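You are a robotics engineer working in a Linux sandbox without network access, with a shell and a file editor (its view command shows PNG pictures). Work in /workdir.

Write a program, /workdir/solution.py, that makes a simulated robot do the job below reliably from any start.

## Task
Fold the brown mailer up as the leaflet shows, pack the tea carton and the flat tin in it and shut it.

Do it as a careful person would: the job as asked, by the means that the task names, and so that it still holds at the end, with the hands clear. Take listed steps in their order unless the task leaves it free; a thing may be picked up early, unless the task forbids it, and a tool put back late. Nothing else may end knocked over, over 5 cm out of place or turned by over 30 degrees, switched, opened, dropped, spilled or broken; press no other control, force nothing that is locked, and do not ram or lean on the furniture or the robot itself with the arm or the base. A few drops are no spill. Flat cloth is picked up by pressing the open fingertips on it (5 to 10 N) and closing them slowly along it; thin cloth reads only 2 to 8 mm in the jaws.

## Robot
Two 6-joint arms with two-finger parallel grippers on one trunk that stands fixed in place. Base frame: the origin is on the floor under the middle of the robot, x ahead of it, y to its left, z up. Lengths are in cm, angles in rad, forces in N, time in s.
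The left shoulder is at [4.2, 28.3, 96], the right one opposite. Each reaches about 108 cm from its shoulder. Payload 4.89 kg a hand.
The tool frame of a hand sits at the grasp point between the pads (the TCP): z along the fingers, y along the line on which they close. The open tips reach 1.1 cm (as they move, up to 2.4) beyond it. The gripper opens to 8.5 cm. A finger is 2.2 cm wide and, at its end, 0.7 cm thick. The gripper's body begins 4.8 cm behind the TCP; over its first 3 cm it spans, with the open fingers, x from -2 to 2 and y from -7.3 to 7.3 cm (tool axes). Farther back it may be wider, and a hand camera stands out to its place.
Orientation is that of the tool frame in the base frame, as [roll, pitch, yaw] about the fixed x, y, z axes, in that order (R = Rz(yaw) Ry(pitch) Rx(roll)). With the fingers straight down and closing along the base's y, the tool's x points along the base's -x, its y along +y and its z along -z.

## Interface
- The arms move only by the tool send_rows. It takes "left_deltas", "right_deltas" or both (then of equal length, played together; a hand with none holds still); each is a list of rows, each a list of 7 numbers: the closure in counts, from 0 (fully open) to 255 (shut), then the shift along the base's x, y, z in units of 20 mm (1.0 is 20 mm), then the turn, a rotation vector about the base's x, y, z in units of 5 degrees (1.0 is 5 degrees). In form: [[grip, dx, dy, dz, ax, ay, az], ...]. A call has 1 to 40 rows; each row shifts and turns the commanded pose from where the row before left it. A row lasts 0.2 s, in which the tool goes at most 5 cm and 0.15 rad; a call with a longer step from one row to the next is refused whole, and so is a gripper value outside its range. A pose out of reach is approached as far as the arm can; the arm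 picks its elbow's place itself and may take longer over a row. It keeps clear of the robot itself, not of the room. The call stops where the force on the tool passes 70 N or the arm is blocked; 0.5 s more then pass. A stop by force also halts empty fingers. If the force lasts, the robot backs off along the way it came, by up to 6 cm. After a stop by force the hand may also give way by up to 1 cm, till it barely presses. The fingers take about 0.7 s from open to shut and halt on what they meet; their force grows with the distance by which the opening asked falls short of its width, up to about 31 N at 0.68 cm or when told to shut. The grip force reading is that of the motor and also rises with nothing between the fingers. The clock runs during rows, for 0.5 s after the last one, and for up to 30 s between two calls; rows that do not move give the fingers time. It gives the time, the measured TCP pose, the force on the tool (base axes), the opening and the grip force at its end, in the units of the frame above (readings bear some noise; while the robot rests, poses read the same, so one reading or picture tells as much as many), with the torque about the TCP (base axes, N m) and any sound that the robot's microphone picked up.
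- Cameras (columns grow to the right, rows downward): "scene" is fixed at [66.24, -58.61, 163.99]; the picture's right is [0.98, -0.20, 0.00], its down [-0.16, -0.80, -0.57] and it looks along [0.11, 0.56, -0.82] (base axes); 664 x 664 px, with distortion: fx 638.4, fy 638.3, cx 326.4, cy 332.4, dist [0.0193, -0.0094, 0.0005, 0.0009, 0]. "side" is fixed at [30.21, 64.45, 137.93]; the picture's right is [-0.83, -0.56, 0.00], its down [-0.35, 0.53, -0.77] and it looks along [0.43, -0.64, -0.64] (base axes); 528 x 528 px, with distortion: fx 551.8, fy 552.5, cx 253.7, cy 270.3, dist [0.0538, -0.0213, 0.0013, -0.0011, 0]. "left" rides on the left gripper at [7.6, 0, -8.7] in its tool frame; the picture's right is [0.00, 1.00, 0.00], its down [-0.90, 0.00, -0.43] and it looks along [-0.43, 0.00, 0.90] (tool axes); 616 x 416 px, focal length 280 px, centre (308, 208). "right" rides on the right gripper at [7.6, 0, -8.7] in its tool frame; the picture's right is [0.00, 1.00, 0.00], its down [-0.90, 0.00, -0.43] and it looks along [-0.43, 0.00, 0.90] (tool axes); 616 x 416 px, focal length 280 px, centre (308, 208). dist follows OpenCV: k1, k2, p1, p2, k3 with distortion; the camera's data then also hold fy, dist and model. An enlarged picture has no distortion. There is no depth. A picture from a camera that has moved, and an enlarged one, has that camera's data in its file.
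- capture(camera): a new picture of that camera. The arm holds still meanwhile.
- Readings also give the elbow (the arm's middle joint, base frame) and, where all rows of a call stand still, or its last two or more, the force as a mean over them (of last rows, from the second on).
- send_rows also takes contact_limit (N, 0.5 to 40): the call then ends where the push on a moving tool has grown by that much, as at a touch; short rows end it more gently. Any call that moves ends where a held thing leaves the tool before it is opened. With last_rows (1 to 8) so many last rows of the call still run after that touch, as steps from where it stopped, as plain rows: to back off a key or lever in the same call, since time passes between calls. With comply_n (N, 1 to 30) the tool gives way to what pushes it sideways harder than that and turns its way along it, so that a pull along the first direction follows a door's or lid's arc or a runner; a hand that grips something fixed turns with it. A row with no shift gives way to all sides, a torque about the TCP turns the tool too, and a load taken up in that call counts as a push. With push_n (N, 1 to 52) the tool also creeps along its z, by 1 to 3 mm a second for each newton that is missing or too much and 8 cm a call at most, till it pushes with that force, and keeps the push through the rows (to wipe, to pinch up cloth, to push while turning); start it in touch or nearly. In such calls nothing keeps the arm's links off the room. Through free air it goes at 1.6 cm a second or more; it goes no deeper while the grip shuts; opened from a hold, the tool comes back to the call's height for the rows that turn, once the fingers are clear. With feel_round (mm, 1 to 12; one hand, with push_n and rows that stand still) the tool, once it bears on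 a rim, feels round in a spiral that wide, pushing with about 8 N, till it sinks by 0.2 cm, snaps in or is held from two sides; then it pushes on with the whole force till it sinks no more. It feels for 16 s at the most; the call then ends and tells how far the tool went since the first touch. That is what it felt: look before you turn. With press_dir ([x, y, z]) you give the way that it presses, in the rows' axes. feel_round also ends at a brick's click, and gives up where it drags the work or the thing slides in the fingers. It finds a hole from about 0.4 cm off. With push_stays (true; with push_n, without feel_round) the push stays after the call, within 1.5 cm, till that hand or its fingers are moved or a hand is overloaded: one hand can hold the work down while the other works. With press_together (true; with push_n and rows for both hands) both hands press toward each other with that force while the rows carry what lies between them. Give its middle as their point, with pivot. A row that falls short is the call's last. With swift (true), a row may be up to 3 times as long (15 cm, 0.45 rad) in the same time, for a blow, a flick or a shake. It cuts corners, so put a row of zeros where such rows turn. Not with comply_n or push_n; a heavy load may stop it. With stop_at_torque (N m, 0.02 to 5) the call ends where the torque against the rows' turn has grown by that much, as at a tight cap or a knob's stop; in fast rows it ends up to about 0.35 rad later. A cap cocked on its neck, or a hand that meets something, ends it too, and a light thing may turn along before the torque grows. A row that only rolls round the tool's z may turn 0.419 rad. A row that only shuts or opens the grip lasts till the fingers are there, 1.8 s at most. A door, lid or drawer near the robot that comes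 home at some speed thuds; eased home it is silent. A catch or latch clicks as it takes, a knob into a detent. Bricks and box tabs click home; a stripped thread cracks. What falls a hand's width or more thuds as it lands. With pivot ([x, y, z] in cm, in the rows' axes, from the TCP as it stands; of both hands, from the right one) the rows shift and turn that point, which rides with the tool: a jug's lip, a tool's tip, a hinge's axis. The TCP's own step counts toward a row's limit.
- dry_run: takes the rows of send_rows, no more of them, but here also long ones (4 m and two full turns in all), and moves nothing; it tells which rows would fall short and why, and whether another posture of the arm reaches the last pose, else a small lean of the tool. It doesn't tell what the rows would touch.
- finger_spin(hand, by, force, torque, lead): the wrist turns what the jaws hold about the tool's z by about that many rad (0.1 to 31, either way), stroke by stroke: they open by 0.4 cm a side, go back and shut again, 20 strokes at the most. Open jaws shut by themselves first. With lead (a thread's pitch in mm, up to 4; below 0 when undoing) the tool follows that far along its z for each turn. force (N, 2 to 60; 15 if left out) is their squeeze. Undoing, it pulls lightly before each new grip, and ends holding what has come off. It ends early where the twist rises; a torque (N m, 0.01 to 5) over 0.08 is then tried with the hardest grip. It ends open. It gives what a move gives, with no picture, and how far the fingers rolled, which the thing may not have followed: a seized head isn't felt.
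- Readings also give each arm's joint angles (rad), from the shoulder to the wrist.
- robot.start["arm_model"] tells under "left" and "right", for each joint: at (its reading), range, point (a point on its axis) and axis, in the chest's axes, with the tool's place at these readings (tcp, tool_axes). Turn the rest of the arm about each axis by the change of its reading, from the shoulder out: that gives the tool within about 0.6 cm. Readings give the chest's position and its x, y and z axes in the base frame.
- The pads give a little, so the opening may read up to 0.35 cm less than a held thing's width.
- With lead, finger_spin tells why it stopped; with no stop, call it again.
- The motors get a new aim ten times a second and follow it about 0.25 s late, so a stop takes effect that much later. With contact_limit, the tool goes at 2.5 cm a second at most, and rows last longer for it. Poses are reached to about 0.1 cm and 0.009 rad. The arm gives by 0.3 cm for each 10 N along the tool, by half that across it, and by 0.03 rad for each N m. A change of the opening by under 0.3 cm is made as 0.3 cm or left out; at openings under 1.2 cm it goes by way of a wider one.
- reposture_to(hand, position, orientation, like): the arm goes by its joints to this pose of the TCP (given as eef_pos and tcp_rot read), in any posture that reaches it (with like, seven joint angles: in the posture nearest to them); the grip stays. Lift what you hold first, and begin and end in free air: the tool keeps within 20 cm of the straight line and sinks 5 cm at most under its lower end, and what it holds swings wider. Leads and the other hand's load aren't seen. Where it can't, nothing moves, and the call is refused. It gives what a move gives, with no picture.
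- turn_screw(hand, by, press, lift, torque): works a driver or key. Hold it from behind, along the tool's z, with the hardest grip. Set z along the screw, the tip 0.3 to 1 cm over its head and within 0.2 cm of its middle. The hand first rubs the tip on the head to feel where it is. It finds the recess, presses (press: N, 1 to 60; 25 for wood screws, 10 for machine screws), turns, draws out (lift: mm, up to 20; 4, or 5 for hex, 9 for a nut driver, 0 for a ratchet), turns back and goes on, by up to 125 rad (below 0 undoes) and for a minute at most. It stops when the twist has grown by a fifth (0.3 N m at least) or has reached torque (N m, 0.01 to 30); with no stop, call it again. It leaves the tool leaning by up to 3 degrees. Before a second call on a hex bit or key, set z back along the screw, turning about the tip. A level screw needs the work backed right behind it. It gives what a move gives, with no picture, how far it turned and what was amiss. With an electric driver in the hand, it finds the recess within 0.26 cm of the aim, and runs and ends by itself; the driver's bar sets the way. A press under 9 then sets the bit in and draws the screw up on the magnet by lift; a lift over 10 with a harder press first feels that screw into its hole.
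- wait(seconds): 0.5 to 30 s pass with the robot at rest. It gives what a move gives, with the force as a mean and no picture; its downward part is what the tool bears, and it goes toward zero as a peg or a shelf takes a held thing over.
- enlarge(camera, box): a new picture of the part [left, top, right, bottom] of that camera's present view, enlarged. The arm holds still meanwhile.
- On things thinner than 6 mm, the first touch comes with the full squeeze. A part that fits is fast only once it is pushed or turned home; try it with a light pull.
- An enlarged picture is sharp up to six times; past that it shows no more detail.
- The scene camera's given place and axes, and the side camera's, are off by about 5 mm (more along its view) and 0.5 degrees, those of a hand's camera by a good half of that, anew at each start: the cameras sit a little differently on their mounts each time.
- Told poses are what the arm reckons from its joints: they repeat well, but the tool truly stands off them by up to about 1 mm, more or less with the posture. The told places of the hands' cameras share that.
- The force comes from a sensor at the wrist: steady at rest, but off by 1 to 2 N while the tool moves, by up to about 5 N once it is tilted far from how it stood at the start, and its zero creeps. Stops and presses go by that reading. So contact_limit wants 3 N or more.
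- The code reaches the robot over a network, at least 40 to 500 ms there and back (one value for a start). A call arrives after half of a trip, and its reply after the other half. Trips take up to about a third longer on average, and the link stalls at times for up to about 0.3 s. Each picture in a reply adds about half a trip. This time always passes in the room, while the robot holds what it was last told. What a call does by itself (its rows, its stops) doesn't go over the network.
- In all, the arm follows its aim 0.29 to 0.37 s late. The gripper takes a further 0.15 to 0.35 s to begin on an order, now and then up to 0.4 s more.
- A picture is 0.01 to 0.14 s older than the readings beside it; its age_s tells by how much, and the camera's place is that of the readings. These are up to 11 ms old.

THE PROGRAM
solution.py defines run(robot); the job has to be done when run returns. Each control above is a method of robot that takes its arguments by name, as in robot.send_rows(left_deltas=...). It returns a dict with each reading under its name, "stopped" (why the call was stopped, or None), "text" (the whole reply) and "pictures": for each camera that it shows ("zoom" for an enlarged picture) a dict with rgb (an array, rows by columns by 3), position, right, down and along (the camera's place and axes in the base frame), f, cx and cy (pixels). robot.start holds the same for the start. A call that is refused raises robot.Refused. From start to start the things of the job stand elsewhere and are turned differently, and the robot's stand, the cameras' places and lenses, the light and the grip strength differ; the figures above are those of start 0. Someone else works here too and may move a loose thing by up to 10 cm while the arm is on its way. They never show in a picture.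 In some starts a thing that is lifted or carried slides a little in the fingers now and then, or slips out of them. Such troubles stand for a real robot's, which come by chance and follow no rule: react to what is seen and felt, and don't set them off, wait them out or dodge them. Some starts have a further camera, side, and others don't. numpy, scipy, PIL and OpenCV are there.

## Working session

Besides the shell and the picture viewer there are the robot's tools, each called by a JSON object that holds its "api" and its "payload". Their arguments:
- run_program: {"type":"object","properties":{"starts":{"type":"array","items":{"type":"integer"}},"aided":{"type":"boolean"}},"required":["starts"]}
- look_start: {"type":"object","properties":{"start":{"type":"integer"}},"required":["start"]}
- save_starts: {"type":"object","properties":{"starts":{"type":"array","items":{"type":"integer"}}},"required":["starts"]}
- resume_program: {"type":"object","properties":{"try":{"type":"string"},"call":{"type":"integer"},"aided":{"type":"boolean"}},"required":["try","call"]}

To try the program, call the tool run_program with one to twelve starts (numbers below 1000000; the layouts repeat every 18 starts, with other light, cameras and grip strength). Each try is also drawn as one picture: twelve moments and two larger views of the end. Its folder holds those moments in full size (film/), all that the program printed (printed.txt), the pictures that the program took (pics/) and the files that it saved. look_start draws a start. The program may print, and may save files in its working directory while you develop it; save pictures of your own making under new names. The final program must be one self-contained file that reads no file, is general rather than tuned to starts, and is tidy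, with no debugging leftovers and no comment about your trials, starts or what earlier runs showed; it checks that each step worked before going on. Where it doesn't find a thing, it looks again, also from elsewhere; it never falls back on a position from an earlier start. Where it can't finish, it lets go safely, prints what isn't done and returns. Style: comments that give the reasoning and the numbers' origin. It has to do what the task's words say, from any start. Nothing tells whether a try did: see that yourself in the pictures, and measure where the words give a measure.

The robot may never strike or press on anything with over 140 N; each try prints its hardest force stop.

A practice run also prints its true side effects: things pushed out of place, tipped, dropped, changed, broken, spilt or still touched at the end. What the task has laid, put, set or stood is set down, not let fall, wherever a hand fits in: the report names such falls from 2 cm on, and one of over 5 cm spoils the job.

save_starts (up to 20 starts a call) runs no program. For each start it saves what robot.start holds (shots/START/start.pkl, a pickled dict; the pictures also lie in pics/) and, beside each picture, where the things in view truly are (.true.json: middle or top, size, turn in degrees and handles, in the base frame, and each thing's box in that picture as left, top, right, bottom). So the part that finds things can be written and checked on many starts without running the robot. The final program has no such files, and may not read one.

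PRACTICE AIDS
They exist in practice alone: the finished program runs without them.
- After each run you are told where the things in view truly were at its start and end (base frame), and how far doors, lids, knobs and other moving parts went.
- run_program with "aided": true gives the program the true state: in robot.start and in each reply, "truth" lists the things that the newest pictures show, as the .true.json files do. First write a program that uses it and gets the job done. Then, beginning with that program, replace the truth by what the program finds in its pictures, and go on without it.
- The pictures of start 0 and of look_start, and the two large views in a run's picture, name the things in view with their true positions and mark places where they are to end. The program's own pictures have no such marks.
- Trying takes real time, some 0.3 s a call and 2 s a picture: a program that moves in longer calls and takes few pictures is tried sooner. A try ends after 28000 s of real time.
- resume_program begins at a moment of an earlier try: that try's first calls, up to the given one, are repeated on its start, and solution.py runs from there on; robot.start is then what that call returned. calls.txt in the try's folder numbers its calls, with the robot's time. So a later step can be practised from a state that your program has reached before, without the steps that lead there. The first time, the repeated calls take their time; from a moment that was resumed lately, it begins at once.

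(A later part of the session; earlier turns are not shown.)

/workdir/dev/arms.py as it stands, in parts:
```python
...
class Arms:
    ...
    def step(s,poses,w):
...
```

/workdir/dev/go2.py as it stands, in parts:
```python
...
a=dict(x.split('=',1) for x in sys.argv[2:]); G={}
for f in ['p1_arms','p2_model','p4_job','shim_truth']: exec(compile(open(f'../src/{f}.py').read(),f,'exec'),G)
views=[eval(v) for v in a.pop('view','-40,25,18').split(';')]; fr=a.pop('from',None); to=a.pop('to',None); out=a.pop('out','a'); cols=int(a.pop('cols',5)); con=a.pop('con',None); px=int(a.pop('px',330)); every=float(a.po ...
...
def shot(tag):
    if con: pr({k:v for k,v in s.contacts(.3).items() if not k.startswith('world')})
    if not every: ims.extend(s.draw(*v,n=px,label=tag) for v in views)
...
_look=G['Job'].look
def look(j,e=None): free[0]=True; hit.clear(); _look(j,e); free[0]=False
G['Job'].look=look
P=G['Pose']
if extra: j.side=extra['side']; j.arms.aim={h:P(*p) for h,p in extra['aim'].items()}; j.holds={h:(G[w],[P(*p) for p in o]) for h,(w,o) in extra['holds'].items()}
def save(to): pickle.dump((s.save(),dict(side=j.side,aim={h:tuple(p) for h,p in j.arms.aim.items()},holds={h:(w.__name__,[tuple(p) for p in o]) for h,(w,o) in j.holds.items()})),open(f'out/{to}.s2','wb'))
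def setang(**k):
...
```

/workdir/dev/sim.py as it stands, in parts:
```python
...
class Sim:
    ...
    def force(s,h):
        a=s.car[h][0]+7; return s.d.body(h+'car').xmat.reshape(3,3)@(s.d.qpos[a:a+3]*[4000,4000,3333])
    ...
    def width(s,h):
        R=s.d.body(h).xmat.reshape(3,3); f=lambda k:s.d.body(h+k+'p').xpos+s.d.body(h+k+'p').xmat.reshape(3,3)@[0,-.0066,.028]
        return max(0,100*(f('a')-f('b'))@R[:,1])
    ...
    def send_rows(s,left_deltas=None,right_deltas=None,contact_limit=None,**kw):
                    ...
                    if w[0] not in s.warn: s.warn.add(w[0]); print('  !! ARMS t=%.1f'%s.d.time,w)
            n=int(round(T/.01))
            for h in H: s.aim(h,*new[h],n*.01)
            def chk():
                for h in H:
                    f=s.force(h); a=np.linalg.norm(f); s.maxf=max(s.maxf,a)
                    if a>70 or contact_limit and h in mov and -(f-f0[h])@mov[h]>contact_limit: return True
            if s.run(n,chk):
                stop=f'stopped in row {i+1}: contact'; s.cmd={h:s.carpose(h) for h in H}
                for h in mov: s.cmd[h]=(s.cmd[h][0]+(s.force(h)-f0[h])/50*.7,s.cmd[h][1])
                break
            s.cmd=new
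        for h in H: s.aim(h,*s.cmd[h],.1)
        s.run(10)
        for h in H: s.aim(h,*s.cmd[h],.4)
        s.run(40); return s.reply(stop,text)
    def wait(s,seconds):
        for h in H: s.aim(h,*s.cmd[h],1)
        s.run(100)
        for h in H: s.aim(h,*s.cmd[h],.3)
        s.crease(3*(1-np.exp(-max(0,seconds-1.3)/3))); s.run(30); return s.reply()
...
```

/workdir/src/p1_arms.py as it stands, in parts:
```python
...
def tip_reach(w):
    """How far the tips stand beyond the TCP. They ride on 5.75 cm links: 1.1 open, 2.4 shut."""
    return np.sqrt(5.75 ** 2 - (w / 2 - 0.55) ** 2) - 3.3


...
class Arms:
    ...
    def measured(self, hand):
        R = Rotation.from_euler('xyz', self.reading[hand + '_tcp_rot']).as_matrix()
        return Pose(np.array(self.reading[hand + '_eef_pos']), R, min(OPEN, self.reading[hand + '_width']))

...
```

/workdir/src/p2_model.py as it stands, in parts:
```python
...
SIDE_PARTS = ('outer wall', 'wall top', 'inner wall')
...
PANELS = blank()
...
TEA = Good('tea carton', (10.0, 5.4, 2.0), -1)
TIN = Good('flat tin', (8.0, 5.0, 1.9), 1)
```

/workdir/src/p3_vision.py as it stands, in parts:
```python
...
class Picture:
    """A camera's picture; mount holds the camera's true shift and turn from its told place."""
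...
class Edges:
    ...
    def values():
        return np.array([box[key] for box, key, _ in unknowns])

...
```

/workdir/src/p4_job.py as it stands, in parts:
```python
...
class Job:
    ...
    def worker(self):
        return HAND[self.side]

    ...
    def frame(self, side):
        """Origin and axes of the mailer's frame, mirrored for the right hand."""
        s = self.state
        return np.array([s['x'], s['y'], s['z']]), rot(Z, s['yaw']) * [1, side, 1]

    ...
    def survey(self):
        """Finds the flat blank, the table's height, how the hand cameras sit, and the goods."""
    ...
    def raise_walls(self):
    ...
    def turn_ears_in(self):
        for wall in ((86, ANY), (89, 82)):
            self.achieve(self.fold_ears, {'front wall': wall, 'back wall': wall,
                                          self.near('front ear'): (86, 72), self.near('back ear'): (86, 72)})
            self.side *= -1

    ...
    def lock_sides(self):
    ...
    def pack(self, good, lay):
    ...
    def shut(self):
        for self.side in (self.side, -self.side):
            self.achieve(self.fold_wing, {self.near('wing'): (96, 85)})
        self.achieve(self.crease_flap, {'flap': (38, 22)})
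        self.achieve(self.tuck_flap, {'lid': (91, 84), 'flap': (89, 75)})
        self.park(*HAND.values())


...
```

```bash
cd /workdir; cat src/p3_vision.py; cat src/shim_run.py src/shim_truth.py
```

```text
# ----------------------------------------------------------------------------------------- vision

# Card and table are about equally bright, but the card is redder: log(red / green) is 0.05 higher
# on its inner face and 0.1 on its outer one, in light and in shade.
REDDER = 0.05
HALO = 0.45               # the dark cut edge makes the card look wider by so many pixels
FOUND = 0.55              # share of the outline that has to be seen; a good fit has 0.75 to 0.95
STANDING = ('front wall', 'back wall', 'lid')     # these shift a little when others are folded


def edge_spots():
    """Spots along all edges of the flat blank: their panel's number, place and outward direction."""
    spots = []
    for number, panel in enumerate(PANELS.values()):
        for a, b in zip(panel.outline, np.roll(panel.outline, -1, 0)):
            count = int(np.linalg.norm(b - a) / 0.7)
            spots += [(number, a + (b - a) * (i + 0.5) / count, np.cross(unit(b - a), Z)) for i in range(count)]
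    return map(np.array, zip(*spots))


def slabs():
    """Each panel as planes (normal, offset) that bound it: inner face, outer face, cut edges."""
    planes = np.zeros((len(PANELS), 12, 4))
    planes[:, 0], planes[:, 1:] = (*Z, 2 * SKIN), (*-Z, 0)
    for row, panel in zip(planes, PANELS.values()):
        normals = np.cross(unit(np.roll(panel.outline, -1, 0) - panel.outline), Z)
        row[2:2 + len(normals)] = np.c_[normals, np.sum(normals * panel.outline, 1)]
    return planes


SPOT_PANEL, SPOT_PLACE, SPOT_OUT = edge_spots()
SLABS = slabs()


def folded(state):
    """Rotation and shift that take each panel from the flat blank to its place in the base frame."""
    placed = {None: (rot(Z, state['yaw']), np.array([state['x'], state['y'], state['z']]))}
    for name, panel in PANELS.items():
        R, shift = placed[panel.parent]
        turn = rot(panel.axis, state[name])
        placed[name] = R @ turn, shift + R @ (panel.pivot - turn @ panel.pivot)
    return tuple(map(np.array, zip(*(placed[name] for name in PANELS))))


def spots_at(state, places, panels):
    R, shift = folded(state)
    return np.einsum('nij,nj->ni', R[panels], places) + shift[panels]


def first_hit(state, eye, rays, points=0):
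    """The panel that each ray meets first (-1 for none), and a point's height over the face met."""
    R, shift = folded(state)
    normals = np.einsum('pij,pkj->pki', R, SLABS[..., :3])
    room = SLABS[..., 3] - np.einsum('pki,pi->pk', normals, eye - shift)
    rate = np.einsum('ni,pki->npk', rays, normals, optimize=True) + 1e-9
    depth = room / rate
    entry = np.where(rate < 0, depth, 0)
    near = entry.max(2)
    near[near >= np.where(rate > 0, depth, np.inf).min(2)] = np.inf
    panel, rows = near.argmin(1), np.arange(len(rays))
    face = entry[rows, panel].argmax(1)
    height = np.sum(normals[panel, face] * (points - eye), 1) - room[panel, face]
    return np.where(np.isfinite(near.min(1)), panel, -1), height


class Picture:
    """A camera's picture; mount holds the camera's true shift and turn from its told place."""

    def __init__(self, data, mount):
        self.told = np.array(data['position']), np.array([data['right'], data['down'], data['along']])
        self.f, self.centre, self.mount = data['f'], np.array([data['cx'], data['cy']]) - 0.5, mount
        rgb = cv2.GaussianBlur(data['rgb'].astype(np.float32), (0, 0), 0.7)
        red, green, blue = np.log(rgb + 2).transpose(2, 0, 1)
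        self.redness, self.brownness, self.light = red - green, red - blue, red
        # The grippers are black, and so is what lies beyond the picture's border.
        lit = cv2.GaussianBlur(rgb.max(2), (0, 0), 1.5) > 40
        self.usable = cv2.erode(lit.astype(np.float32), np.ones((5, 5)), borderValue=0)

    def camera(self):
        eye, axes = self.told
        return eye + self.mount[:3] @ axes, Rotation.from_rotvec(self.mount[3:], degrees=True).as_matrix() @ axes

    def project(self, points):
        eye, axes = self.camera()
        seen = (points - eye) @ axes.T
        return self.centre + self.f * seen[..., :2] / np.maximum(seen[..., 2:], 1)

    def rays(self, pixels):
        return unit(np.c_[(pixels - self.centre) / self.f, np.ones(len(pixels))] @ self.camera()[1])


def sample(image, pixels):
    return map_coordinates(image, [pixels[..., 1], pixels[..., 0]], order=1)


class Edges:
    """The edges of the mailer that a picture should show, and the steps in colour across them."""

    def __init__(self, picture, state, whole=False):
        panel, place, out = SPOT_PANEL, SPOT_PLACE, SPOT_OUT
        pixel, ahead, beyond, above = (picture.project(spots_at(state, place + 0.1 * d, panel))
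                                       for d in (0, np.cross(Z, out), out, Z))
        along = unit(ahead - pixel)
        normal = along[:, ::-1] * (1, -1)
        normal *= np.sign(np.sum((beyond - pixel) * normal, 1))[:, None]
        # Of the two faces' edges it is the outermost one that makes the outline.
        place = place + SKIN * np.outer(np.sign(np.sum((above - pixel) * normal, 1)), Z)
        points = spots_at(state, place, panel)
        pixel, eye = picture.project(points), picture.camera()[0]
        keep = first_hit(state, eye, picture.rays(pixel - 0.7 * normal))[0] == panel
        free = np.ones(len(panel), bool)          # only table or room behind the edge
        for distance in (0.7, 3):
            other, height = first_hit(state, eye, picture.rays(pixel + distance * normal), points)
            free &= other < 0
            keep &= (other < 0) | (height > 0.8)
        if not whole:
            keep &= sample(picture.usable, pixel) > 0.99
        if keep.any() and not whole:                            # the other arm is grey, white or blue
            brown = sample(picture.brownness, pixel - 2 * normal)
            keep &= brown > np.median(brown[keep]) - 0.25
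        self.picture = picture
        self.panel, self.place, self.pixel, self.normal, self.along, self.free = (
            a[keep] for a in (panel, place, pixel, normal, along, free))

    def strength(self, reach):
        """Offsets across the edges in pixels, and how well each looks like the edge (1 is well)."""
        offsets = np.arange(-reach - 5, reach + 5.1, 0.5)
        grid = (self.pixel[:, None, None] + (offsets + HALO)[:, None, None] * self.normal[:, None, None]
                + np.arange(-2, 3)[:, None] * self.along[:, None, None])
        red, light = (-9 * gaussian_filter1d(sample(image, grid).mean(2), 2.5, order=1)[:, 10:-10]
                      for image in (self.picture.redness, self.picture.light))
        # Card in front of card differs mostly in brightness, either way round.
        return offsets[10:-10], np.where(self.free[:, None], red / REDDER, np.hypot(red / REDDER, light / 0.3))

    def found(self, reach):
        """Each edge's likeliest offset and its weight."""
        offsets, strength = self.strength(reach)
        peak = (strength[:, 1:-1] > strength[:, :-2]) & (strength[:, 1:-1] >= strength[:, 2:])
        best = 1 + np.argmax(peak * np.minimum(strength[:, 1:-1], 1.2) * np.exp(-0.5 * (offsets[1:-1] / reach) ** 2), 1)
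        a, b, c = (strength[np.arange(len(best)), best + k] for k in (-1, 0, 1))
        good = (b > a) & (b >= c) & (b > 0.25)
        offset = offsets[best] + 0.25 * (a - c) / np.where(good, a - 2 * b + c, np.inf)
        return offset, good * np.minimum(b, 1) * np.where(self.free, 1, 0.3)

    def pairs(self, state, gap):
        """Points just inside and just outside the outline, as the camera sees it."""
        points = spots_at(state, self.place, self.panel)
        across = self.normal @ self.picture.camera()[1][:2]
        return np.array([points - gap * across, points + gap * across])[:, self.free]

    def shift(self, state):
        """How far the edges move across themselves in another state."""
        return np.sum((self.picture.project(spots_at(state, self.place, self.panel)) - self.pixel) * self.normal, 1)


def fit(pictures, state, unknowns, reaches=(7, 4, 3)):
    """Fits the model's edges to the pictures' and returns the share of its outline that is found.

    unknowns lists (container, key, spread): what may change, and by about how much.
    """
    def values():
        return np.array([box[key] for box, key, _ in unknowns])

    start, spread = values(), np.array([s for _, _, s in unknowns])
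    for reach in reaches:
        edges = [Edges(picture, state) for picture in pictures]
        offset, weight = map(np.concatenate, zip(*(e.found(reach) for e in edges)))
        columns = []
        for box, key, s in unknowns:
            box[key] += 0.01 * s
            columns.append(np.concatenate([e.shift(state) for e in edges]) / 0.01)
            box[key] -= 0.01 * s
        J, step = np.array(columns).T, np.zeros(len(unknowns))
        for scale in np.geomspace(reach, 0.8, 8):
            # Neighbouring spots share their errors, so each counts as a fifth of a reading to a pixel.
            w = 0.2 * weight / (1 + ((offset - J @ step) / scale) ** 2) ** 2
            step = np.linalg.solve(J.T * w @ J + np.eye(len(step)), J.T * w @ offset + (start - values()) / spread)
        for (box, key, s), change in zip(unknowns, step):
            box[key] += change * s
    free = np.concatenate([e.free for e in edges])
    return np.sum(free & (weight > 0) & (np.abs(offset - J @ step) < 1.5)) / max(free.sum(), 60)


def support(pictures, state):
    """Grows with each of the model's edges that the pictures show, and falls with each they lack."""
    total = 0
    for picture in pictures:
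        edges = Edges(picture, state)
        strength = np.clip(edges.strength(1)[1].max(1, initial=0), 0, 1)
        total += np.sum(np.where(edges.free, strength - 0.4, 0.5 * (strength - 0.5)))
    return total


def scan(pictures, state, name, low, high):
    """Sets a fold to the angle that the pictures bear out best; in doubt it stays where it is."""
    start = state[name]
    tips = [spots_at({**state, name: a}, SPOT_PLACE, SPOT_PANEL) for a in (start, start + 1)]
    step = 0.4 / np.linalg.norm(tips[1] - tips[0], axis=1).max()
    angles = start + step * np.arange(np.floor((low - start) / step), np.ceil((high - start) / step) + 1)
    state[name] = max(angles, key=lambda a: support(pictures, {**state, name: a}) - min(3, abs(a - start) / 4))


def search(pictures, state, reach, turn):
    """Tries all places within reach (cm) and turn (degrees) for a redder inside of the outline."""
    step = max(reach / 30, 0.4)
    line = np.arange(-reach, reach + 0.01, step)
    shifts = np.stack(np.meshgrid(line, line, [0]), -1).reshape(-1, 1, 3)
    origin = np.array([state['x'], state['y'], state['z']])
    turns = np.arange(-turn, turn + 0.01, 3 * step)
    score = np.zeros((len(turns), len(shifts)))
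    for picture in pictures:
        edges = Edges(picture, state, whole=True)
        pairs = edges.pairs(state, step + 0.3)[:, ::3] - origin
        red = cv2.GaussianBlur(picture.redness, (0, 0), 1.5)
        red = np.pad(np.where(picture.usable > 0, red, np.nan), 1, constant_values=np.nan)
        for row, angle in zip(score, turns):
            pixels = picture.project(pairs[:, None] @ rot(Z, angle).T + origin + shifts)
            column, line = np.clip(pixels + 1.5, 0, np.array(red.shape[::-1]) - 1).astype(int).transpose(3, 0, 1, 2)
            inside, outside = red[line, column]
            row += np.nansum(np.clip((inside - outside) / REDDER, -1, 1), 1)
    i, j = np.unravel_index(score.argmax(), score.shape)
    state.update(x=origin[0] + shifts[j, 0, 0], y=origin[1] + shifts[j, 0, 1], yaw=state['yaw'] + turns[i])


def coloured(picture, good):
    """The pixels in a good's colour, with its white print filled in."""
    # log(red * blue / green ** 2) is about -0.08 for wood and card, -1.5 for the tea, 1.5 for the tin.
    mask = (good.hue * (2 * picture.redness - picture.brownness + 0.08) > 0.25) & (picture.usable > 0)
    return cv2.morphologyEx(mask.astype(np.uint8), cv2.MORPH_CLOSE, np.ones((5, 5)))


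def on_level(picture, pixels, z):
    eye, rays = picture.camera()[0], picture.rays(pixels)
    return eye + rays * (z - eye[2]) / np.minimum(rays[:, 2:], -0.01)


def find_good(picture, good, z, held=False):
    """Place (x, y, z, yaw) of a level good with its underside at z, or near z if held; or None.

    Each patch of its colour is compared with the outline of such a block, by how far both reach in
    24 directions. That tells it from other things of that colour.
    """
    length, width, height = good.size
    directions = np.array([(cos(a), sin(a)) for a in range(0, 360, 15)]).T
    corners = np.array([(i * length / 2, j * width / 2, k * height) for i in (-1, 1) for j in (-1, 1) for k in (0, 1)])
    eye, axes = picture.camera()
    in_full_view = cv2.erode(picture.usable, np.ones((3, 3)))
    least, place = 0.25, None                     # the true good fits to about 0.1
    for patch in cv2.findContours(coloured(picture, good), cv2.RETR_EXTERNAL, cv2.CHAIN_APPROX_SIMPLE)[0]:
        patch = patch[:, 0]
        top = on_level(picture, patch, z + height)
        middle, (a, b), yaw = cv2.minAreaRect(top[:, :2].astype(np.float32))
        depth = (top.mean(0) - eye) @ axes[2]
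        if depth > 55 or not 0.6 < a * b / length / width < 2.5 or not (held or sample(in_full_view, patch).all()):
            continue

        def misfit(q):
            outline = picture.project(corners @ rot(Z, q[3]).T + q[:3])
            miss = (outline @ directions).max(0) - (patch @ directions).max(0)
            return np.append(miss * depth / picture.f, (q[2] - z) * (0.1 if held else 10))

        best = least_squares(misfit, [*middle, z, yaw + 90 * (a < b)], loss='soft_l1', f_scale=0.15)
        if np.abs(best.fun).mean() < least:
            least, place = np.abs(best.fun).mean(), best.x
    return place


class Eyes:
    """Takes the pictures and keeps what they tell of the mailer and the goods."""

    def __init__(self, robot, arms):
        self.robot, self.arms = robot, arms
        self.state = dict.fromkeys([*PLACE, 'z', *PANELS], 0.0)
        self.mounts = {hand: np.zeros(6) for hand in HAND.values()}
        self.goods = {}

    def take(self, hand):
        reply = self.robot.capture(camera=hand)
        self.arms.note(reply)
        return Picture(reply['pictures'][hand], self.mounts[hand])

    def place(self):
        return [(self.state, key, spread) for key, spread in zip(PLACE, (0.5, 0.5, 1.5))]

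    def find_blank(self, pictures):
        """Finds the flat blank anywhere in view, and roughly how high the table is."""
        search(pictures, self.state, 24, 60)
        unknowns = [(self.state, key, 3) for key in (*PLACE, 'z')]
        return fit(pictures, self.state, unknowns, (10, 7, 4, 3)) > FOUND

    def calibrate(self, pictures):
        """Finds how the cameras sit, some 0.3 cm and degrees off their told places."""
        search(pictures[:2], self.state, 12, 24)
        fit(pictures, self.state, self.place())
        unknowns = [(mount, i, 0.3) for mount in self.mounts.values() for i in range(6)]
        return fit(pictures, self.state, self.place() + unknowns, (7, 4, 3, 3)) > FOUND

    def track(self, pictures, expected):
        """Finds the mailer near its last place and measures the folds expected at given angles."""
        state, before = self.state, dict(self.state)
        state.update(expected)

        def unknowns():                           # a fold that is locked square stays so
            folds = [name for name in PANELS if name in expected or name in STANDING and state['back wall']]
            return self.place() + [(state, name, 5 if name in expected else 2) for name in folds if state[name] != 90]

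        if fit(pictures, state, unknowns(), (7, 4)) < FOUND:      # someone may have moved it
            near = dict(state)
            state.update(expected)
            search(pictures, state, 12, 24)
            fit(pictures, state, unknowns(), (7, 4))
            state.update(max(near, dict(state), key=lambda s: support(pictures, s)))
        for name in PANELS:
            if name in expected:
                low, high = sorted((before[name], expected[name]))
                scan(pictures, state, name, low - 15, high + 20)
                if expected[name] == 90 and abs(state[name] - 90) < 15:
                    state[name] = 90
        self.share = fit(pictures, state, unknowns(), (4, 3))
        if self.share > FOUND:
            return True
        state.update(before)
        return False

    def find_goods(self, picture):
        """Notes the goods that lie on the table in full view, and returns them."""
        places = {good: find_good(picture, good, self.state['z']) for good in (TEA, TIN)}
        found = {good: place for good, place in places.items() if place is not None}
        self.goods.update(found)
        return found

    def is_packed(self, pictures, good):
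        """Whether a good shows through the tray's opening, and nowhere around it."""
        s = self.state
        spots = np.vstack([on_level(picture, np.argwhere(coloured(picture, good))[:, ::-1], s['z'] + RIM)
                           for picture in pictures])
        u, v, _ = np.abs((spots - (s['x'], s['y'], 0)) @ rot(Z, s['yaw'])).T
        beyond = np.maximum(u - HALF_DEPTH, v - HALF_WIDTH)
        return np.sum(beyond < 0) > 200 + 10 * np.sum((beyond > 0.5) & (beyond < 3))
_n2=Arms.note; _seen={}
def note(self,r):
    _n2(self,r)
    for n in('tea carton','flat tin','brown mailer'):
        if n in Dev.now:
            c=np.array(Dev.now[n]['centre']); d=[np.linalg.norm(self.measured(h).p-c) for h in HAND.values()]
            if n in _seen and np.linalg.norm(c-_seen[n][0])>2 and n not in getattr(Dev,'busy',()) and min(d)>12 and _seen[n][2]>12: Dev.log('   MOVED',n,_seen[n],c,r['clock'],np.round(d))
            _seen[n]=(c,r['clock'],min(d))
Arms.note=note
def run(robot):
    import traceback
    j=Job(robot); Dev.x0=Dev.truth['brown mailer']['centre'][0] if 'brown mailer' in Dev.truth else 0
    try: j.run()
    except Exception: Dev.log(traceback.format_exc())
# ---- development shim: truth instead of vision, recording
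import pickle
TN={'floor':None,'flap':'tuck flap','left wing':'left lid wing','right wing':'right lid wing'}
class Dev:
    truth={}; now={}; n=0; sim=False; noise=0; rng=np.random.default_rng(0); extra=True; tray=0
    @classmethod
    def log(c,*a):
        if c.sim: print(*a)
        else:
            with open('log.txt','a') as f: print(*a,file=f)
    @classmethod
    def note(c,r):
        if r.get('truth'): c.now={t['name'].replace('brown mailer ',''):t for t in r['truth']}; c.truth.update(c.now)
        if r.get('heard'): c.log('   HEARD',r['heard'])
        if r.get('stopped'): c.log('   STOP',r['stopped'])
    @classmethod
    def pose(c):
        T=c.truth; m=T['brown mailer']; a=m['yaw']+90
        if 'left outer wall' in c.now and 'right outer wall' in c.now:
            d=np.array(T['left outer wall']['pivot'])-T['right outer wall']['pivot']; a2=np.degrees(np.arctan2(-d[0],d[1])); a=(a+2*a2)/3 if abs(a-a2)<2 else a2
        return dict(x=m['centre'][0],y=m['centre'][1],z=74.,yaw=a)
    @classmethod
    def angles(c,T=None):
        T=T or c.truth; return {n:T[TN.get(n,n)]['now'] for n in PANELS if TN.get(n,n) in T}
_note=Arms.note
def note(self,r): Dev.note(r); _note(self,r)
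Arms.note=note
def mark(s,tag):
    f=lambda a:'('+' '.join('%.1f'%x for x in a)+')'; o,A=s.frame(); m=s.arms.measured(s.worker); tip=(m.p+m.R[:,2]*tip_reach(m.w)-o)@A
    t=f"{s.arms.reading['clock']:.0f} {tag}: tip{f(tip)} w{m.w:.2f} F{f(s.force())} H{np.linalg.norm(s.arms.force(s.holder)):.0f}"
    if Dev.truth:
        p=Dev.pose(); d=(np.array([p['x'],p['y'],o[2]])-o)@A; t+=f" box{f([d[0],d[1],p['yaw']-s.state['yaw'],Dev.truth['brown mailer']['tilt']])} "
        sh=lambda n:''.join(w[0] for w in n.split()).upper()
        t+=' '.join(f'{sh(n)}={a:.0f}' for n,a in Dev.angles(Dev.now).items() if abs(a)>1.5 and abs(a-90)>1.5)
        if tag in('grip','lifted','high','over','low','out'):
            t+=' ff%.0f'%s.arms.reading[s.worker+'_finger_force']
            for n in('tea carton','flat tin'):
                if n in Dev.now:
                    g=Dev.now[n]; near=np.linalg.norm(g['centre']-m.p)<7
                    t+=' '+n[:3]+f([*((g['centre']-o)@A),(g['yaw']+45)%90-45,g['tilt']])+('in'+f((g['centre']-m.p)@m.R) if near else '')
    Dev.log(t)
    if Dev.sim: s.arms.robot.shot(tag)
Job.mark=mark
class Eyes:
    def __init__(s,robot,arms):
        s.robot=robot; s.arms=arms; s.state=dict.fromkeys(PANELS,0.); s.state.update(z=74.); s.goods={}; Dev.sim=type(robot).__name__=='Sim'; Dev.note(robot.start)
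    def take(s,hand):
        if Dev.sim: return
        r=s.robot.capture(camera=hand); Dev.note(r); import traceback
        where=[f.name for f in traceback.extract_stack() if hasattr(Job,f.name) and f.name!='run']
        pickle.dump(dict(picture=r['pictures'][hand],hand=hand,pose=tuple(s.arms.measured(hand)),other=tuple(s.arms.measured('left' if hand=='right' else 'right')),truth=dict(Dev.truth),now=list(Dev.now),state=dict(s.state),where=where,keys=list(r)),open('look%02d.pkl'%Dev.n,'wb')); Dev.n+=1
    def set(s):
        p=Dev.pose()
        for k,m in(('x',1),('y',1),('yaw',4)): p[k]+=Dev.noise*m*Dev.rng.normal()
        s.state.update(p); s.state.update(Dev.angles())
    def search(s,p): s.set()
    def calibrate(s,p): s.set()
    def track(s,p,names):
        if not Dev.sim and Dev.extra and len(p)<2: return False
        s.set(); return True
    def find_goods(s,p):
        for g in(TEA,TIN):
            t=Dev.truth.get(g.name)
            if t: s.goods[g]=(*t['centre'][:2],t['yaw'])
_look=Job.look
def look(s,e=None):
    global VIEWS
    VIEWS=(VIEWS[0],VIEWS[2],VIEWS[1]); _look(s,e); s.mark('LOOK')
Job.look=look
```

```bash
cd /workdir; cat dev/arms.py; cat > src/shim_log.py <<'EOF'
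# ---- development shim: logging against truth
import pickle, time as _time
TN={'floor':None,'flap':'tuck flap','left wing':'left lid wing','right wing':'right lid wing'}
class Dev:
    truth={}; now={}; n=0; sim=False; noise=0; rng=np.random.default_rng(0); extra=True; tray=0
    @classmethod
    def log(c,*a):
        if c.sim: __import__('builtins').print(*a)
        else:
            with open('log.txt','a') as f: __import__('builtins').print(*a,file=f)
    @classmethod
    def note(c,r):
        if r.get('truth'): c.now={t['name'].replace('brown mailer ',''):t for t in r['truth']}; c.truth.update(c.now)
        if r.get('heard'): c.log('   HEARD',r['heard'])
        if r.get('stopped'): c.log('   STOP',r['stopped'][:90])
    @classmethod
    def pose(c):
        T=c.truth; m=T['brown mailer']; a=m['yaw']+90
        if 'left outer wall' in c.now and 'right outer wall' in c.now:
            d=np.array(T['left outer wall']['pivot'])-T['right outer wall']['pivot']; a2=np.degrees(np.arctan2(-d[0],d[1])); a=(a+2*a2)/3 if abs(a-a2)<2 else a2
        return dict(x=m['centre'][0],y=m['centre'][1],z=74.,yaw=a)
    @classmethod
    def angles(c,T=None):
        T=T or c.truth; return {n:T[TN.get(n,n)]['now'] for n in PANELS if TN.get(n,n) in T}
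def print(*a):
    Dev.log('>>',*a)
    if not Dev.sim: __import__('builtins').print(*a)
_note=Arms.note
def note(self,r): Dev.note(r); _note(self,r)
Arms.note=note
sh=lambda n:''.join(w[0] for w in n.split()).upper()
def mark(s,tag):
    f=lambda a:'('+' '.join('%.1f'%x for x in a)+')'; o,A=s.frame(s.side); m=s.arms.measured(s.worker); tip=(m.p+m.R[:,2]*tip_reach(m.w)-o)@A
    t=f"{s.arms.reading['clock']:.0f} {s.worker[0]} {tag}: tip{f(tip)} w{m.w:.2f} F{f(s.force())} H{np.linalg.norm(s.arms.force(s.holder)):.0f}"
    if tag.startswith('LOOK'): t=f"{s.arms.reading['clock']:.0f} {s.worker[0]} {tag}: at{f([s.state[k] for k in ('x','y','z','yaw')])} "+' '.join(f'{sh(n).lower()}={s.state[n]:.0f}' for n in PANELS if abs(s.state[n])>1.5 and s.state[n]!=90)
    if 'brown mailer' in Dev.truth:
        p=Dev.pose(); d=(np.array([p['x'],p['y'],o[2]])-o)@A; t+=f" box{f([d[0],d[1],p['yaw']-s.state['yaw'],Dev.truth['brown mailer']['tilt']])} "
        t+=' '.join(f'{sh(n)}={a:.0f}' for n,a in Dev.angles(Dev.now).items() if abs(a)>1.5 and abs(a-90)>1.5)
    if tag.split()[0] in('grip','lifted','high','over','low','out','down'):
        t+=' ff%.0f'%s.arms.reading[s.worker+'_finger_force']
        for n in('tea carton','flat tin'):
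            if n in Dev.now:
                g=Dev.now[n]; near=np.linalg.norm(g['centre']-m.p)<7
                t+=' '+n[:3]+f([*((g['centre']-o)@A),(g['yaw']+45)%90-45,g['tilt']])+('in'+f((g['centre']-m.p)@m.R) if near else '')
    Dev.log(t)
    if Dev.sim: s.arms.robot.shot(tag)
Job.mark=mark
_look=Job.look
def look(s,e=None):
    t=_time.process_time()
    try: p=_look(s,e)
    except Trouble: s.mark('LOOK failed %.2f'%getattr(s.eyes,'share',0)); raise
    s.mark('LOOK n%d %.2f %.0fs'%(len(p),getattr(s.eyes,'share',0),_time.process_time()-t)); return p
Job.look=look
EOF
cat > src/shim_truth.py <<'EOF'
# ---- development shim: truth instead of vision (replica)
def find_good(picture,good,z,held=False):
    t=Dev.truth[good.name]; return np.array([*t['centre'][:2],t['centre'][2]-good.size[2]/2,t['yaw']])
class Eyes:
    def __init__(s,robot,arms):
        s.robot=robot; s.arms=arms; s.state=dict.fromkeys(PANELS,0.); s.state.update(z=74.); s.goods={}; Dev.sim=type(robot).__name__=='Sim'; Dev.note(robot.start)
    def take(s,hand): return None
    def set(s):
        p=Dev.pose(); p.pop('z')
        for k,m in(('x',1),('y',1),('yaw',4)): p[k]+=Dev.noise*m*Dev.rng.normal()
        s.state.update(p); s.state.update(Dev.angles()); return True
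    def find_blank(s,p): s.state['z']=74.4; return s.set()
    def calibrate(s,p): return s.set()
    def track(s,p,e):
        s.set()
        for n in PANELS:
            if n.split(' ',1)[-1] in SIDE_PARTS and abs(s.state[n]-90)<15: s.state[n]=90
        return True
    def find_goods(s,p):
        for g in(TEA,TIN): s.goods[g]=find_good(0,g,0); s.goods[g][2]=s.state['z']
        return s.goods
    def is_packed(s,p,g): return np.linalg.norm(find_good(0,g,0)[:2]-[s.state['x'],s.state['y']])<4
EOF
cat > src/shim_run.py <<'EOF'
_take=Eyes.take
def take(s,hand):
    import traceback
    r=s.robot.capture(camera=hand); s.arms.note(r)
    where=[f.name for f in traceback.extract_stack() if hasattr(Job,f.name)]
    pickle.dump(dict(picture=r['pictures'][hand],hand=hand,pose=tuple(s.arms.measured(hand)),other=tuple(s.arms.measured('left' if hand=='right' else 'right')),truth=dict(Dev.truth),now=list(Dev.now),state=dict(s.state),mounts={k:v.copy() for k,v in s.mounts.items()},goods={g.name:v for g,v in s.goods.items()},where=where,clock=r['clock']),open('look%02d.pkl'%Dev.n,'wb')); Dev.n+=1
    return Picture(r['pictures'][hand],s.mounts[hand])
Eyes.take=take
_fg=Eyes.find_goods
def fg(s,p):
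    f=_fg(s,p)
    for g,q in f.items():
        t=Dev.truth.get(g.name); Dev.log('   good',g.name,np.round(q,1),'' if not t else 'err %s'%np.round([*(q[:2]-t['centre'][:2]),(q[3]-t['yaw']+90)%180-90],1))
    if not f: Dev.log('   no good')
    return f
Eyes.find_goods=fg
_cal=Eyes.calibrate
def cal(s,p):
    r=_cal(s,p); Dev.log('   calibrate',r,{k:round(s.state[k],2) for k in('x','y','z','yaw')},{k:np.round(v,2).tolist() for k,v in s.mounts.items()}); return r
Eyes.calibrate=cal
_run=run
def run(robot):
    import traceback
    Dev.note(robot.start)
    try: _run(robot)
    except Exception: Dev.log(traceback.format_exc()); raise
EOF
python - <<'EOF'
import re
s=open('dev/go2.py').read()
s=s.replace("'p4_job','shim_truth'","'p4_job','shim_log','shim_truth'")
s=s.replace("def look(j,e=None): free[0]=True; hit.clear(); _look(j,e); free[0]=False","def look(j,e=None):\n    free[0]=True; hit.clear(); p=_look(j,e); free[0]=False; return p")
s=s.replace("j.holds={h:(G[w],[P(*p) for p in o]) for h,(w,o) in extra['holds'].items()}","j.holds={h:(G[w],P(*l),[P(*p) for p in o]) for h,(w,l,o) in extra['holds'].items()}; j.state['z']=extra['z']")
s=s.replace("holds={h:(w.__name__,[tuple(p) for p in o]) for h,(w,o) in j.holds.items()}","z=j.state['z'],holds={h:(w.__name__,tuple(l),[tuple(p) for p in o]) for h,(w,l,o) in j.holds.items()}")
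open('dev/go2.py','w').write(s)
s=open('dev/sim.py').read()
s=s.replace("stop=f'stopped in row {i+1}: contact';","stop=f'stopped in row {i+1}: '+('the force passed its limit' if max(np.linalg.norm(s.force(h)) for h in H)>70 else 'contact as was asked');")
s=s.replace("    def wait(s,seconds):","""    def dry_run(s,left_deltas=None,right_deltas=None):
        import copy
        rows={h:np.array(r,float) for h,r in zip(H,(left_deltas,right_deltas)) if r is not None}; A=copy.deepcopy(s.arms); cmd=dict(s.cmd); bad=[]
        for i in range(len(next(iter(rows.values())))):
            for k in range(8):
                for h,r in rows.items():
                    p,R=cmd[h]; cmd[h]=(p+r[i,1:4]*2/8,Rot.from_rotvec(np.radians(r[i,4:]*5/8))*R)
                bad+=A.step({h:(p,R.as_matrix()) for h,(p,R) in cmd.items()},{h:s.width(h) for h in H})
        if bad: print('   dry run:',bad[0])
        return dict(text='would fall short' if bad else 'every row is in reach')
    def wait(s,seconds):""")
open('dev/sim.py','w').write(s)
EOF
cat > dev/full.txt <<'EOF'
j.survey(); save('s0'); j.raise_walls(); save('s2'); j.turn_ears_in(); save('s3'); j.lock_sides(); save('s5'); j.pack(TEA,j.lay_tea); save('s6'); j.pack(TIN,j.lay_tin); save('s7'); j.shut()
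EOF
cd dev; time python go2.py "$(cat full.txt)" n=11 cols=8 px=220 2>&1 | cut -c1-220
```

```text
"""UR5e kinematics from arm_model, with rough capsules."""
import numpy as np
from scipy.spatial.transform import Rotation as Rot
H=('left','right'); J=[0,1,3,4,5,6]
def rodr(a,t):
    K=np.array([[0,-a[2],a[1]],[a[2],0,-a[0]],[-a[1],a[0],0]]); return np.eye(3)+np.sin(t)*K+(1-np.cos(t))*K@K
def segdist(A,B):
    t=np.linspace(0,1,9)[:,None]; P=A[0]+t*(A[1]-A[0]); d=B[1]-B[0]; k=np.clip((P-B[0])@d/(d@d+1e-9),0,1)[:,None]
    return np.linalg.norm(P-B[0]-k*d,axis=1).min()-A[2]-B[2]
class Arms:
    def __init__(s,st):
        s.M={}; s.q={}; s.least={}
        for h in H:
            m=st['arm_model'][h]; ax=np.array(m['axis'])[J]; ax/=np.linalg.norm(ax,axis=1)[:,None]
            s.M[h]=dict(at=np.array(m['at'])[J],rng=np.array(m['range'])[J],pt=np.array(m['point'])[J]+[0,0,96],ax=ax,tcp=np.array(m['tcp'])+[0,0,96],R=Rot.from_matrix(np.array(m['tool_axes']).T).as_matrix()); s.q[h]=s.M[h]['at'].copy()
    def q7(s,h): return np.insert(s.q[h],2,0).round(3)
    def fk(s,h,q):
        m=s.M[h]; R=np.eye(3); t=np.zeros(3); P=[];A=[]
        for i in range(6):
            p=R@m['pt'][i]+t; a=R@m['ax'][i]; P.append(p); A.append(a); Q=rodr(a,q[i]-m['at'][i]); R=Q@R; t=Q@(t-p)+p
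        return R@m['tcp']+t,R@m['R'],np.array(P),np.array(A)
    def ik(s,h,p,R,q):
        for i in range(30):
            c,Rc,P,A=s.fk(h,q); e=np.r_[(p-c)/30,Rot.from_matrix(R@Rc.T).as_rotvec()]
            if np.abs(e).max()<3e-4: return q,True
            Jm=np.r_[np.cross(A,c-P).T/30,A.T]; d=np.linalg.solve(Jm.T@Jm+1e-4*np.eye(6),Jm.T@e); q=q+d*min(1,.4/np.abs(d).max())
        return q,False
    def caps(s,h,q,w=8.5):
        c,R,P,A=s.fk(h,q); n=P[1]-P[0]; n/=np.linalg.norm(n); T=lambda *x:c+R@np.array(x); d=P[5]-P[4]; d/=np.linalg.norm(d)
        k=P[4]-P[3]; k/=np.linalg.norm(k); y=5.8+w*.1
        return dict(upper=(P[1],P[2]+n*13.1,6),elbow=(P[2]-n*2,P[2]+n*15,6),fore=(P[2],P[3],4.5),w1=(P[3]-k*2,P[4],4.2),w2=(P[4]-d*2.5,P[5],4.2),w3=(P[5]-R[:,2]*2.5,T(0,0,-11.5),4.0),
            link=(T(0,-y+1.2,-6.5),T(0,y-1.2,-6.5),2.0),fa=(T(0,w/2+.5,1),T(0,y-1.2,-6),1.3),fb=(T(0,-w/2-.5,1),T(0,-y+1.2,-6),1.3),cam=(T(-3.5,0,-10.2),T(8,0,-10.2),2.2))
    def step(s,poses,w):
        out=[]; C={}
        for h in H:
            q,ok=s.ik(h,*poses[h],s.q[h]); r=s.M[h]['rng']
            if not ok: out.append((h+' reach',q.round(2)))
            for i in np.where((q<r[:,0]+.03)|(q>r[:,1]-.03))[0]: out.append((f'{h} limit {i}',q.round(2)))
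            if abs(np.sin(q[4]))<.25: out.append((h+' singular',q.round(2)))
            s.q[h]=q; C[h]=c=s.caps(h,q,w[h])
            for k in('w1','w2','w3','cam','fore'):
                if min(c[k][0][2],c[k][1][2])-c[k][2]<74.5: out.append((f'{h} {k} table',))
            for a in('upper','fore','elbow'):
                for b in('w3','cam','link'):
                    if segdist(c[b],c[a])<1: out.append((f'{h} self {a} {b}',))
        for a,A in C['left'].items():
            for b,B in C['right'].items():
                if np.linalg.norm(A[0]+A[1]-B[0]-B[1])<90:
                    d=min(segdist(A,B),segdist(B,A)) if np.linalg.norm(A[0]+A[1]-B[0]-B[1])<60 else segdist(A,B)
                    if d<1.5: out.append((f'near {a} {b}',round(d,1)))
        return out
   STOP stopped in row 17: contact as was asked
10 l touch: tip(-0.0 4.0 -0.1) w0.00 F(0.0 0.0 2.4) H0 box(0.0 0.0 -0.0 0.0) 
33 r LOOK n2 0.00 1s: at(58.9 -9.8 74.0 7.0)  box(0.0 0.0 0.0 0.0) 
40 r pry z=-0.05 k=0.36: tip(-9.3 3.0 0.4) w5.06 F(-11.4 0.4 0.3) H40 box(-0.0 -0.0 0.1 0.0) 
46 r top: tip(-4.9 3.0 12.0) w5.03 F(-8.4 0.3 5.8) H41 box(1.2 -0.0 0.0 38.4) BW=38 FW=10 LOW=2 ROW=3
48 r set: tip(-10.2 3.0 5.3) w4.91 F(0.0 0.0 -0.0) H41 box(0.1 -0.0 0.0 9.2) BW=9 LOW=2 ROW=2
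56 r pinch: tip(5.2 3.0 15.2) w0.30 F(1.0 0.0 4.4) H41 box(5.4 -0.0 0.2 88.5) BW=88
67 r down: tip(-5.5 3.0 4.1) w0.30 F(-0.5 0.1 4.5) H0 box(0.1 -0.0 0.0 0.0) BW=45 ff31 tea(14.5 -42.2 1.0 32.0 0.0) fla(1.0 28.7 1.0 0.0 0.0)
82 r free: tip(-8.1 3.0 9.7) w2.86 F(0.0 0.0 -0.0) H40 box(0.1 -0.1 -0.1 0.0) BW=47 FW=64
85 r LOOK n2 0.00 2s: at(55.8 0.1 74.0 -0.1) bw=46 fw=64 box(0.0 0.0 0.0 0.0) BW=46 FW=64
92 r top 150 145.5: tip(-2.2 2.8 3.3) w0.00 F(-2.3 0.2 13.9) H40 box(0.2 -0.0 0.6 0.0) BW=46 FW=144 LFE=-2 RFE=-2
97 r set: tip(-8.8 2.8 14.4) w0.00 F(0.0 0.0 -0.0) H40 box(0.3 -0.0 0.8 0.0) BW=45 FW=87
101 r LOOK n2 0.00 2s: at(56.1 0.1 74.0 0.8) bw=46 fw=86 box(0.0 0.0 0.0 0.0) BW=46 FW=86
113 l hook: tip(24.7 3.8 13.3) w0.00 F(0.0 0.0 -0.0) H38 box(-0.0 -0.0 0.1 0.0) BW=45 FW=85
123 l top 150 145.5: tip(2.2 0.0 2.9) w0.00 F(4.8 0.6 15.5) H38 box(-0.2 -0.1 0.7 0.1) BW=144 FW=84 L=2 LBE=-2 RBE=-2
130 l set: tip(13.0 20.0 19.0) w0.00 F(0.0 0.0 -0.0) H38 box(-0.3 -0.1 0.9 0.0) BW=81 FW=83
133 l LOOK n2 0.00 2s: at(55.8 0.0 74.0 1.8) bw=77 fw=82 box(0.0 0.0 0.0 0.0) BW=77 FW=82
>> fold_back_wall: the back wall is at 77 degrees
136 l hook: tip(24.1 3.8 14.0) w0.00 F(0.0 0.0 -0.0) H38 box(-0.0 -0.0 0.1 0.0) BW=77 FW=82
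147 l top 152 145.8: tip(2.2 0.0 2.9) w0.00 F(5.0 0.7 19.9) H38 box(-0.2 -0.1 0.6 0.1) BW=144 FW=83 L=2 LBE=-2 RBE=-2
154 l set: tip(13.0 20.0 19.0) w0.00 F(0.0 0.0 -0.0) H38 box(-0.2 -0.1 0.8 0.0) BW=82 FW=82
157 l LOOK n2 0.00 2s: at(55.6 -0.1 74.0 2.6) bw=79 fw=81 box(0.0 0.0 0.0 0.0) BW=79 FW=81
>> fold_back_wall: the back wall is at 79 degrees
160 l hook: tip(24.1 3.8 14.0) w0.00 F(0.0 0.0 -0.0) H38 box(-0.0 -0.0 0.0 0.0) BW=79 FW=81
171 l top 152 145.8: tip(2.2 0.0 2.9) w0.00 F(5.3 0.7 20.1) H38 box(-0.2 -0.1 0.6 0.0) BW=144 FW=81 L=2 LBE=-2 RBE=-2
177 l set: tip(13.0 20.0 19.0) w0.00 F(0.0 0.0 -0.0) H38 box(-0.2 -0.1 0.8 0.0) BW=81 FW=80
181 l LOOK n2 0.00 2s: at(55.4 -0.3 74.0 3.4) bw=80 fw=80 box(0.0 0.0 0.0 0.0) BW=80 FW=80
>> fold_back_wall: the back wall is at 80 degrees
Traceback (most recent call last):
  File "/workdir/dev/go2.py", line 34, in <module>
    try: exec(sys.argv[1],G)
         ~~~~^^^^^^^^^^^^^^^
  File "<string>", line 1, in <module>
  File "p4_job", line 427, in raise_walls
  File "p4_job", line 201, in achieve
Trouble: the back wall does not stay folded
real	1m26.799s
user	1m25.048s
sys	0m0.255s
```

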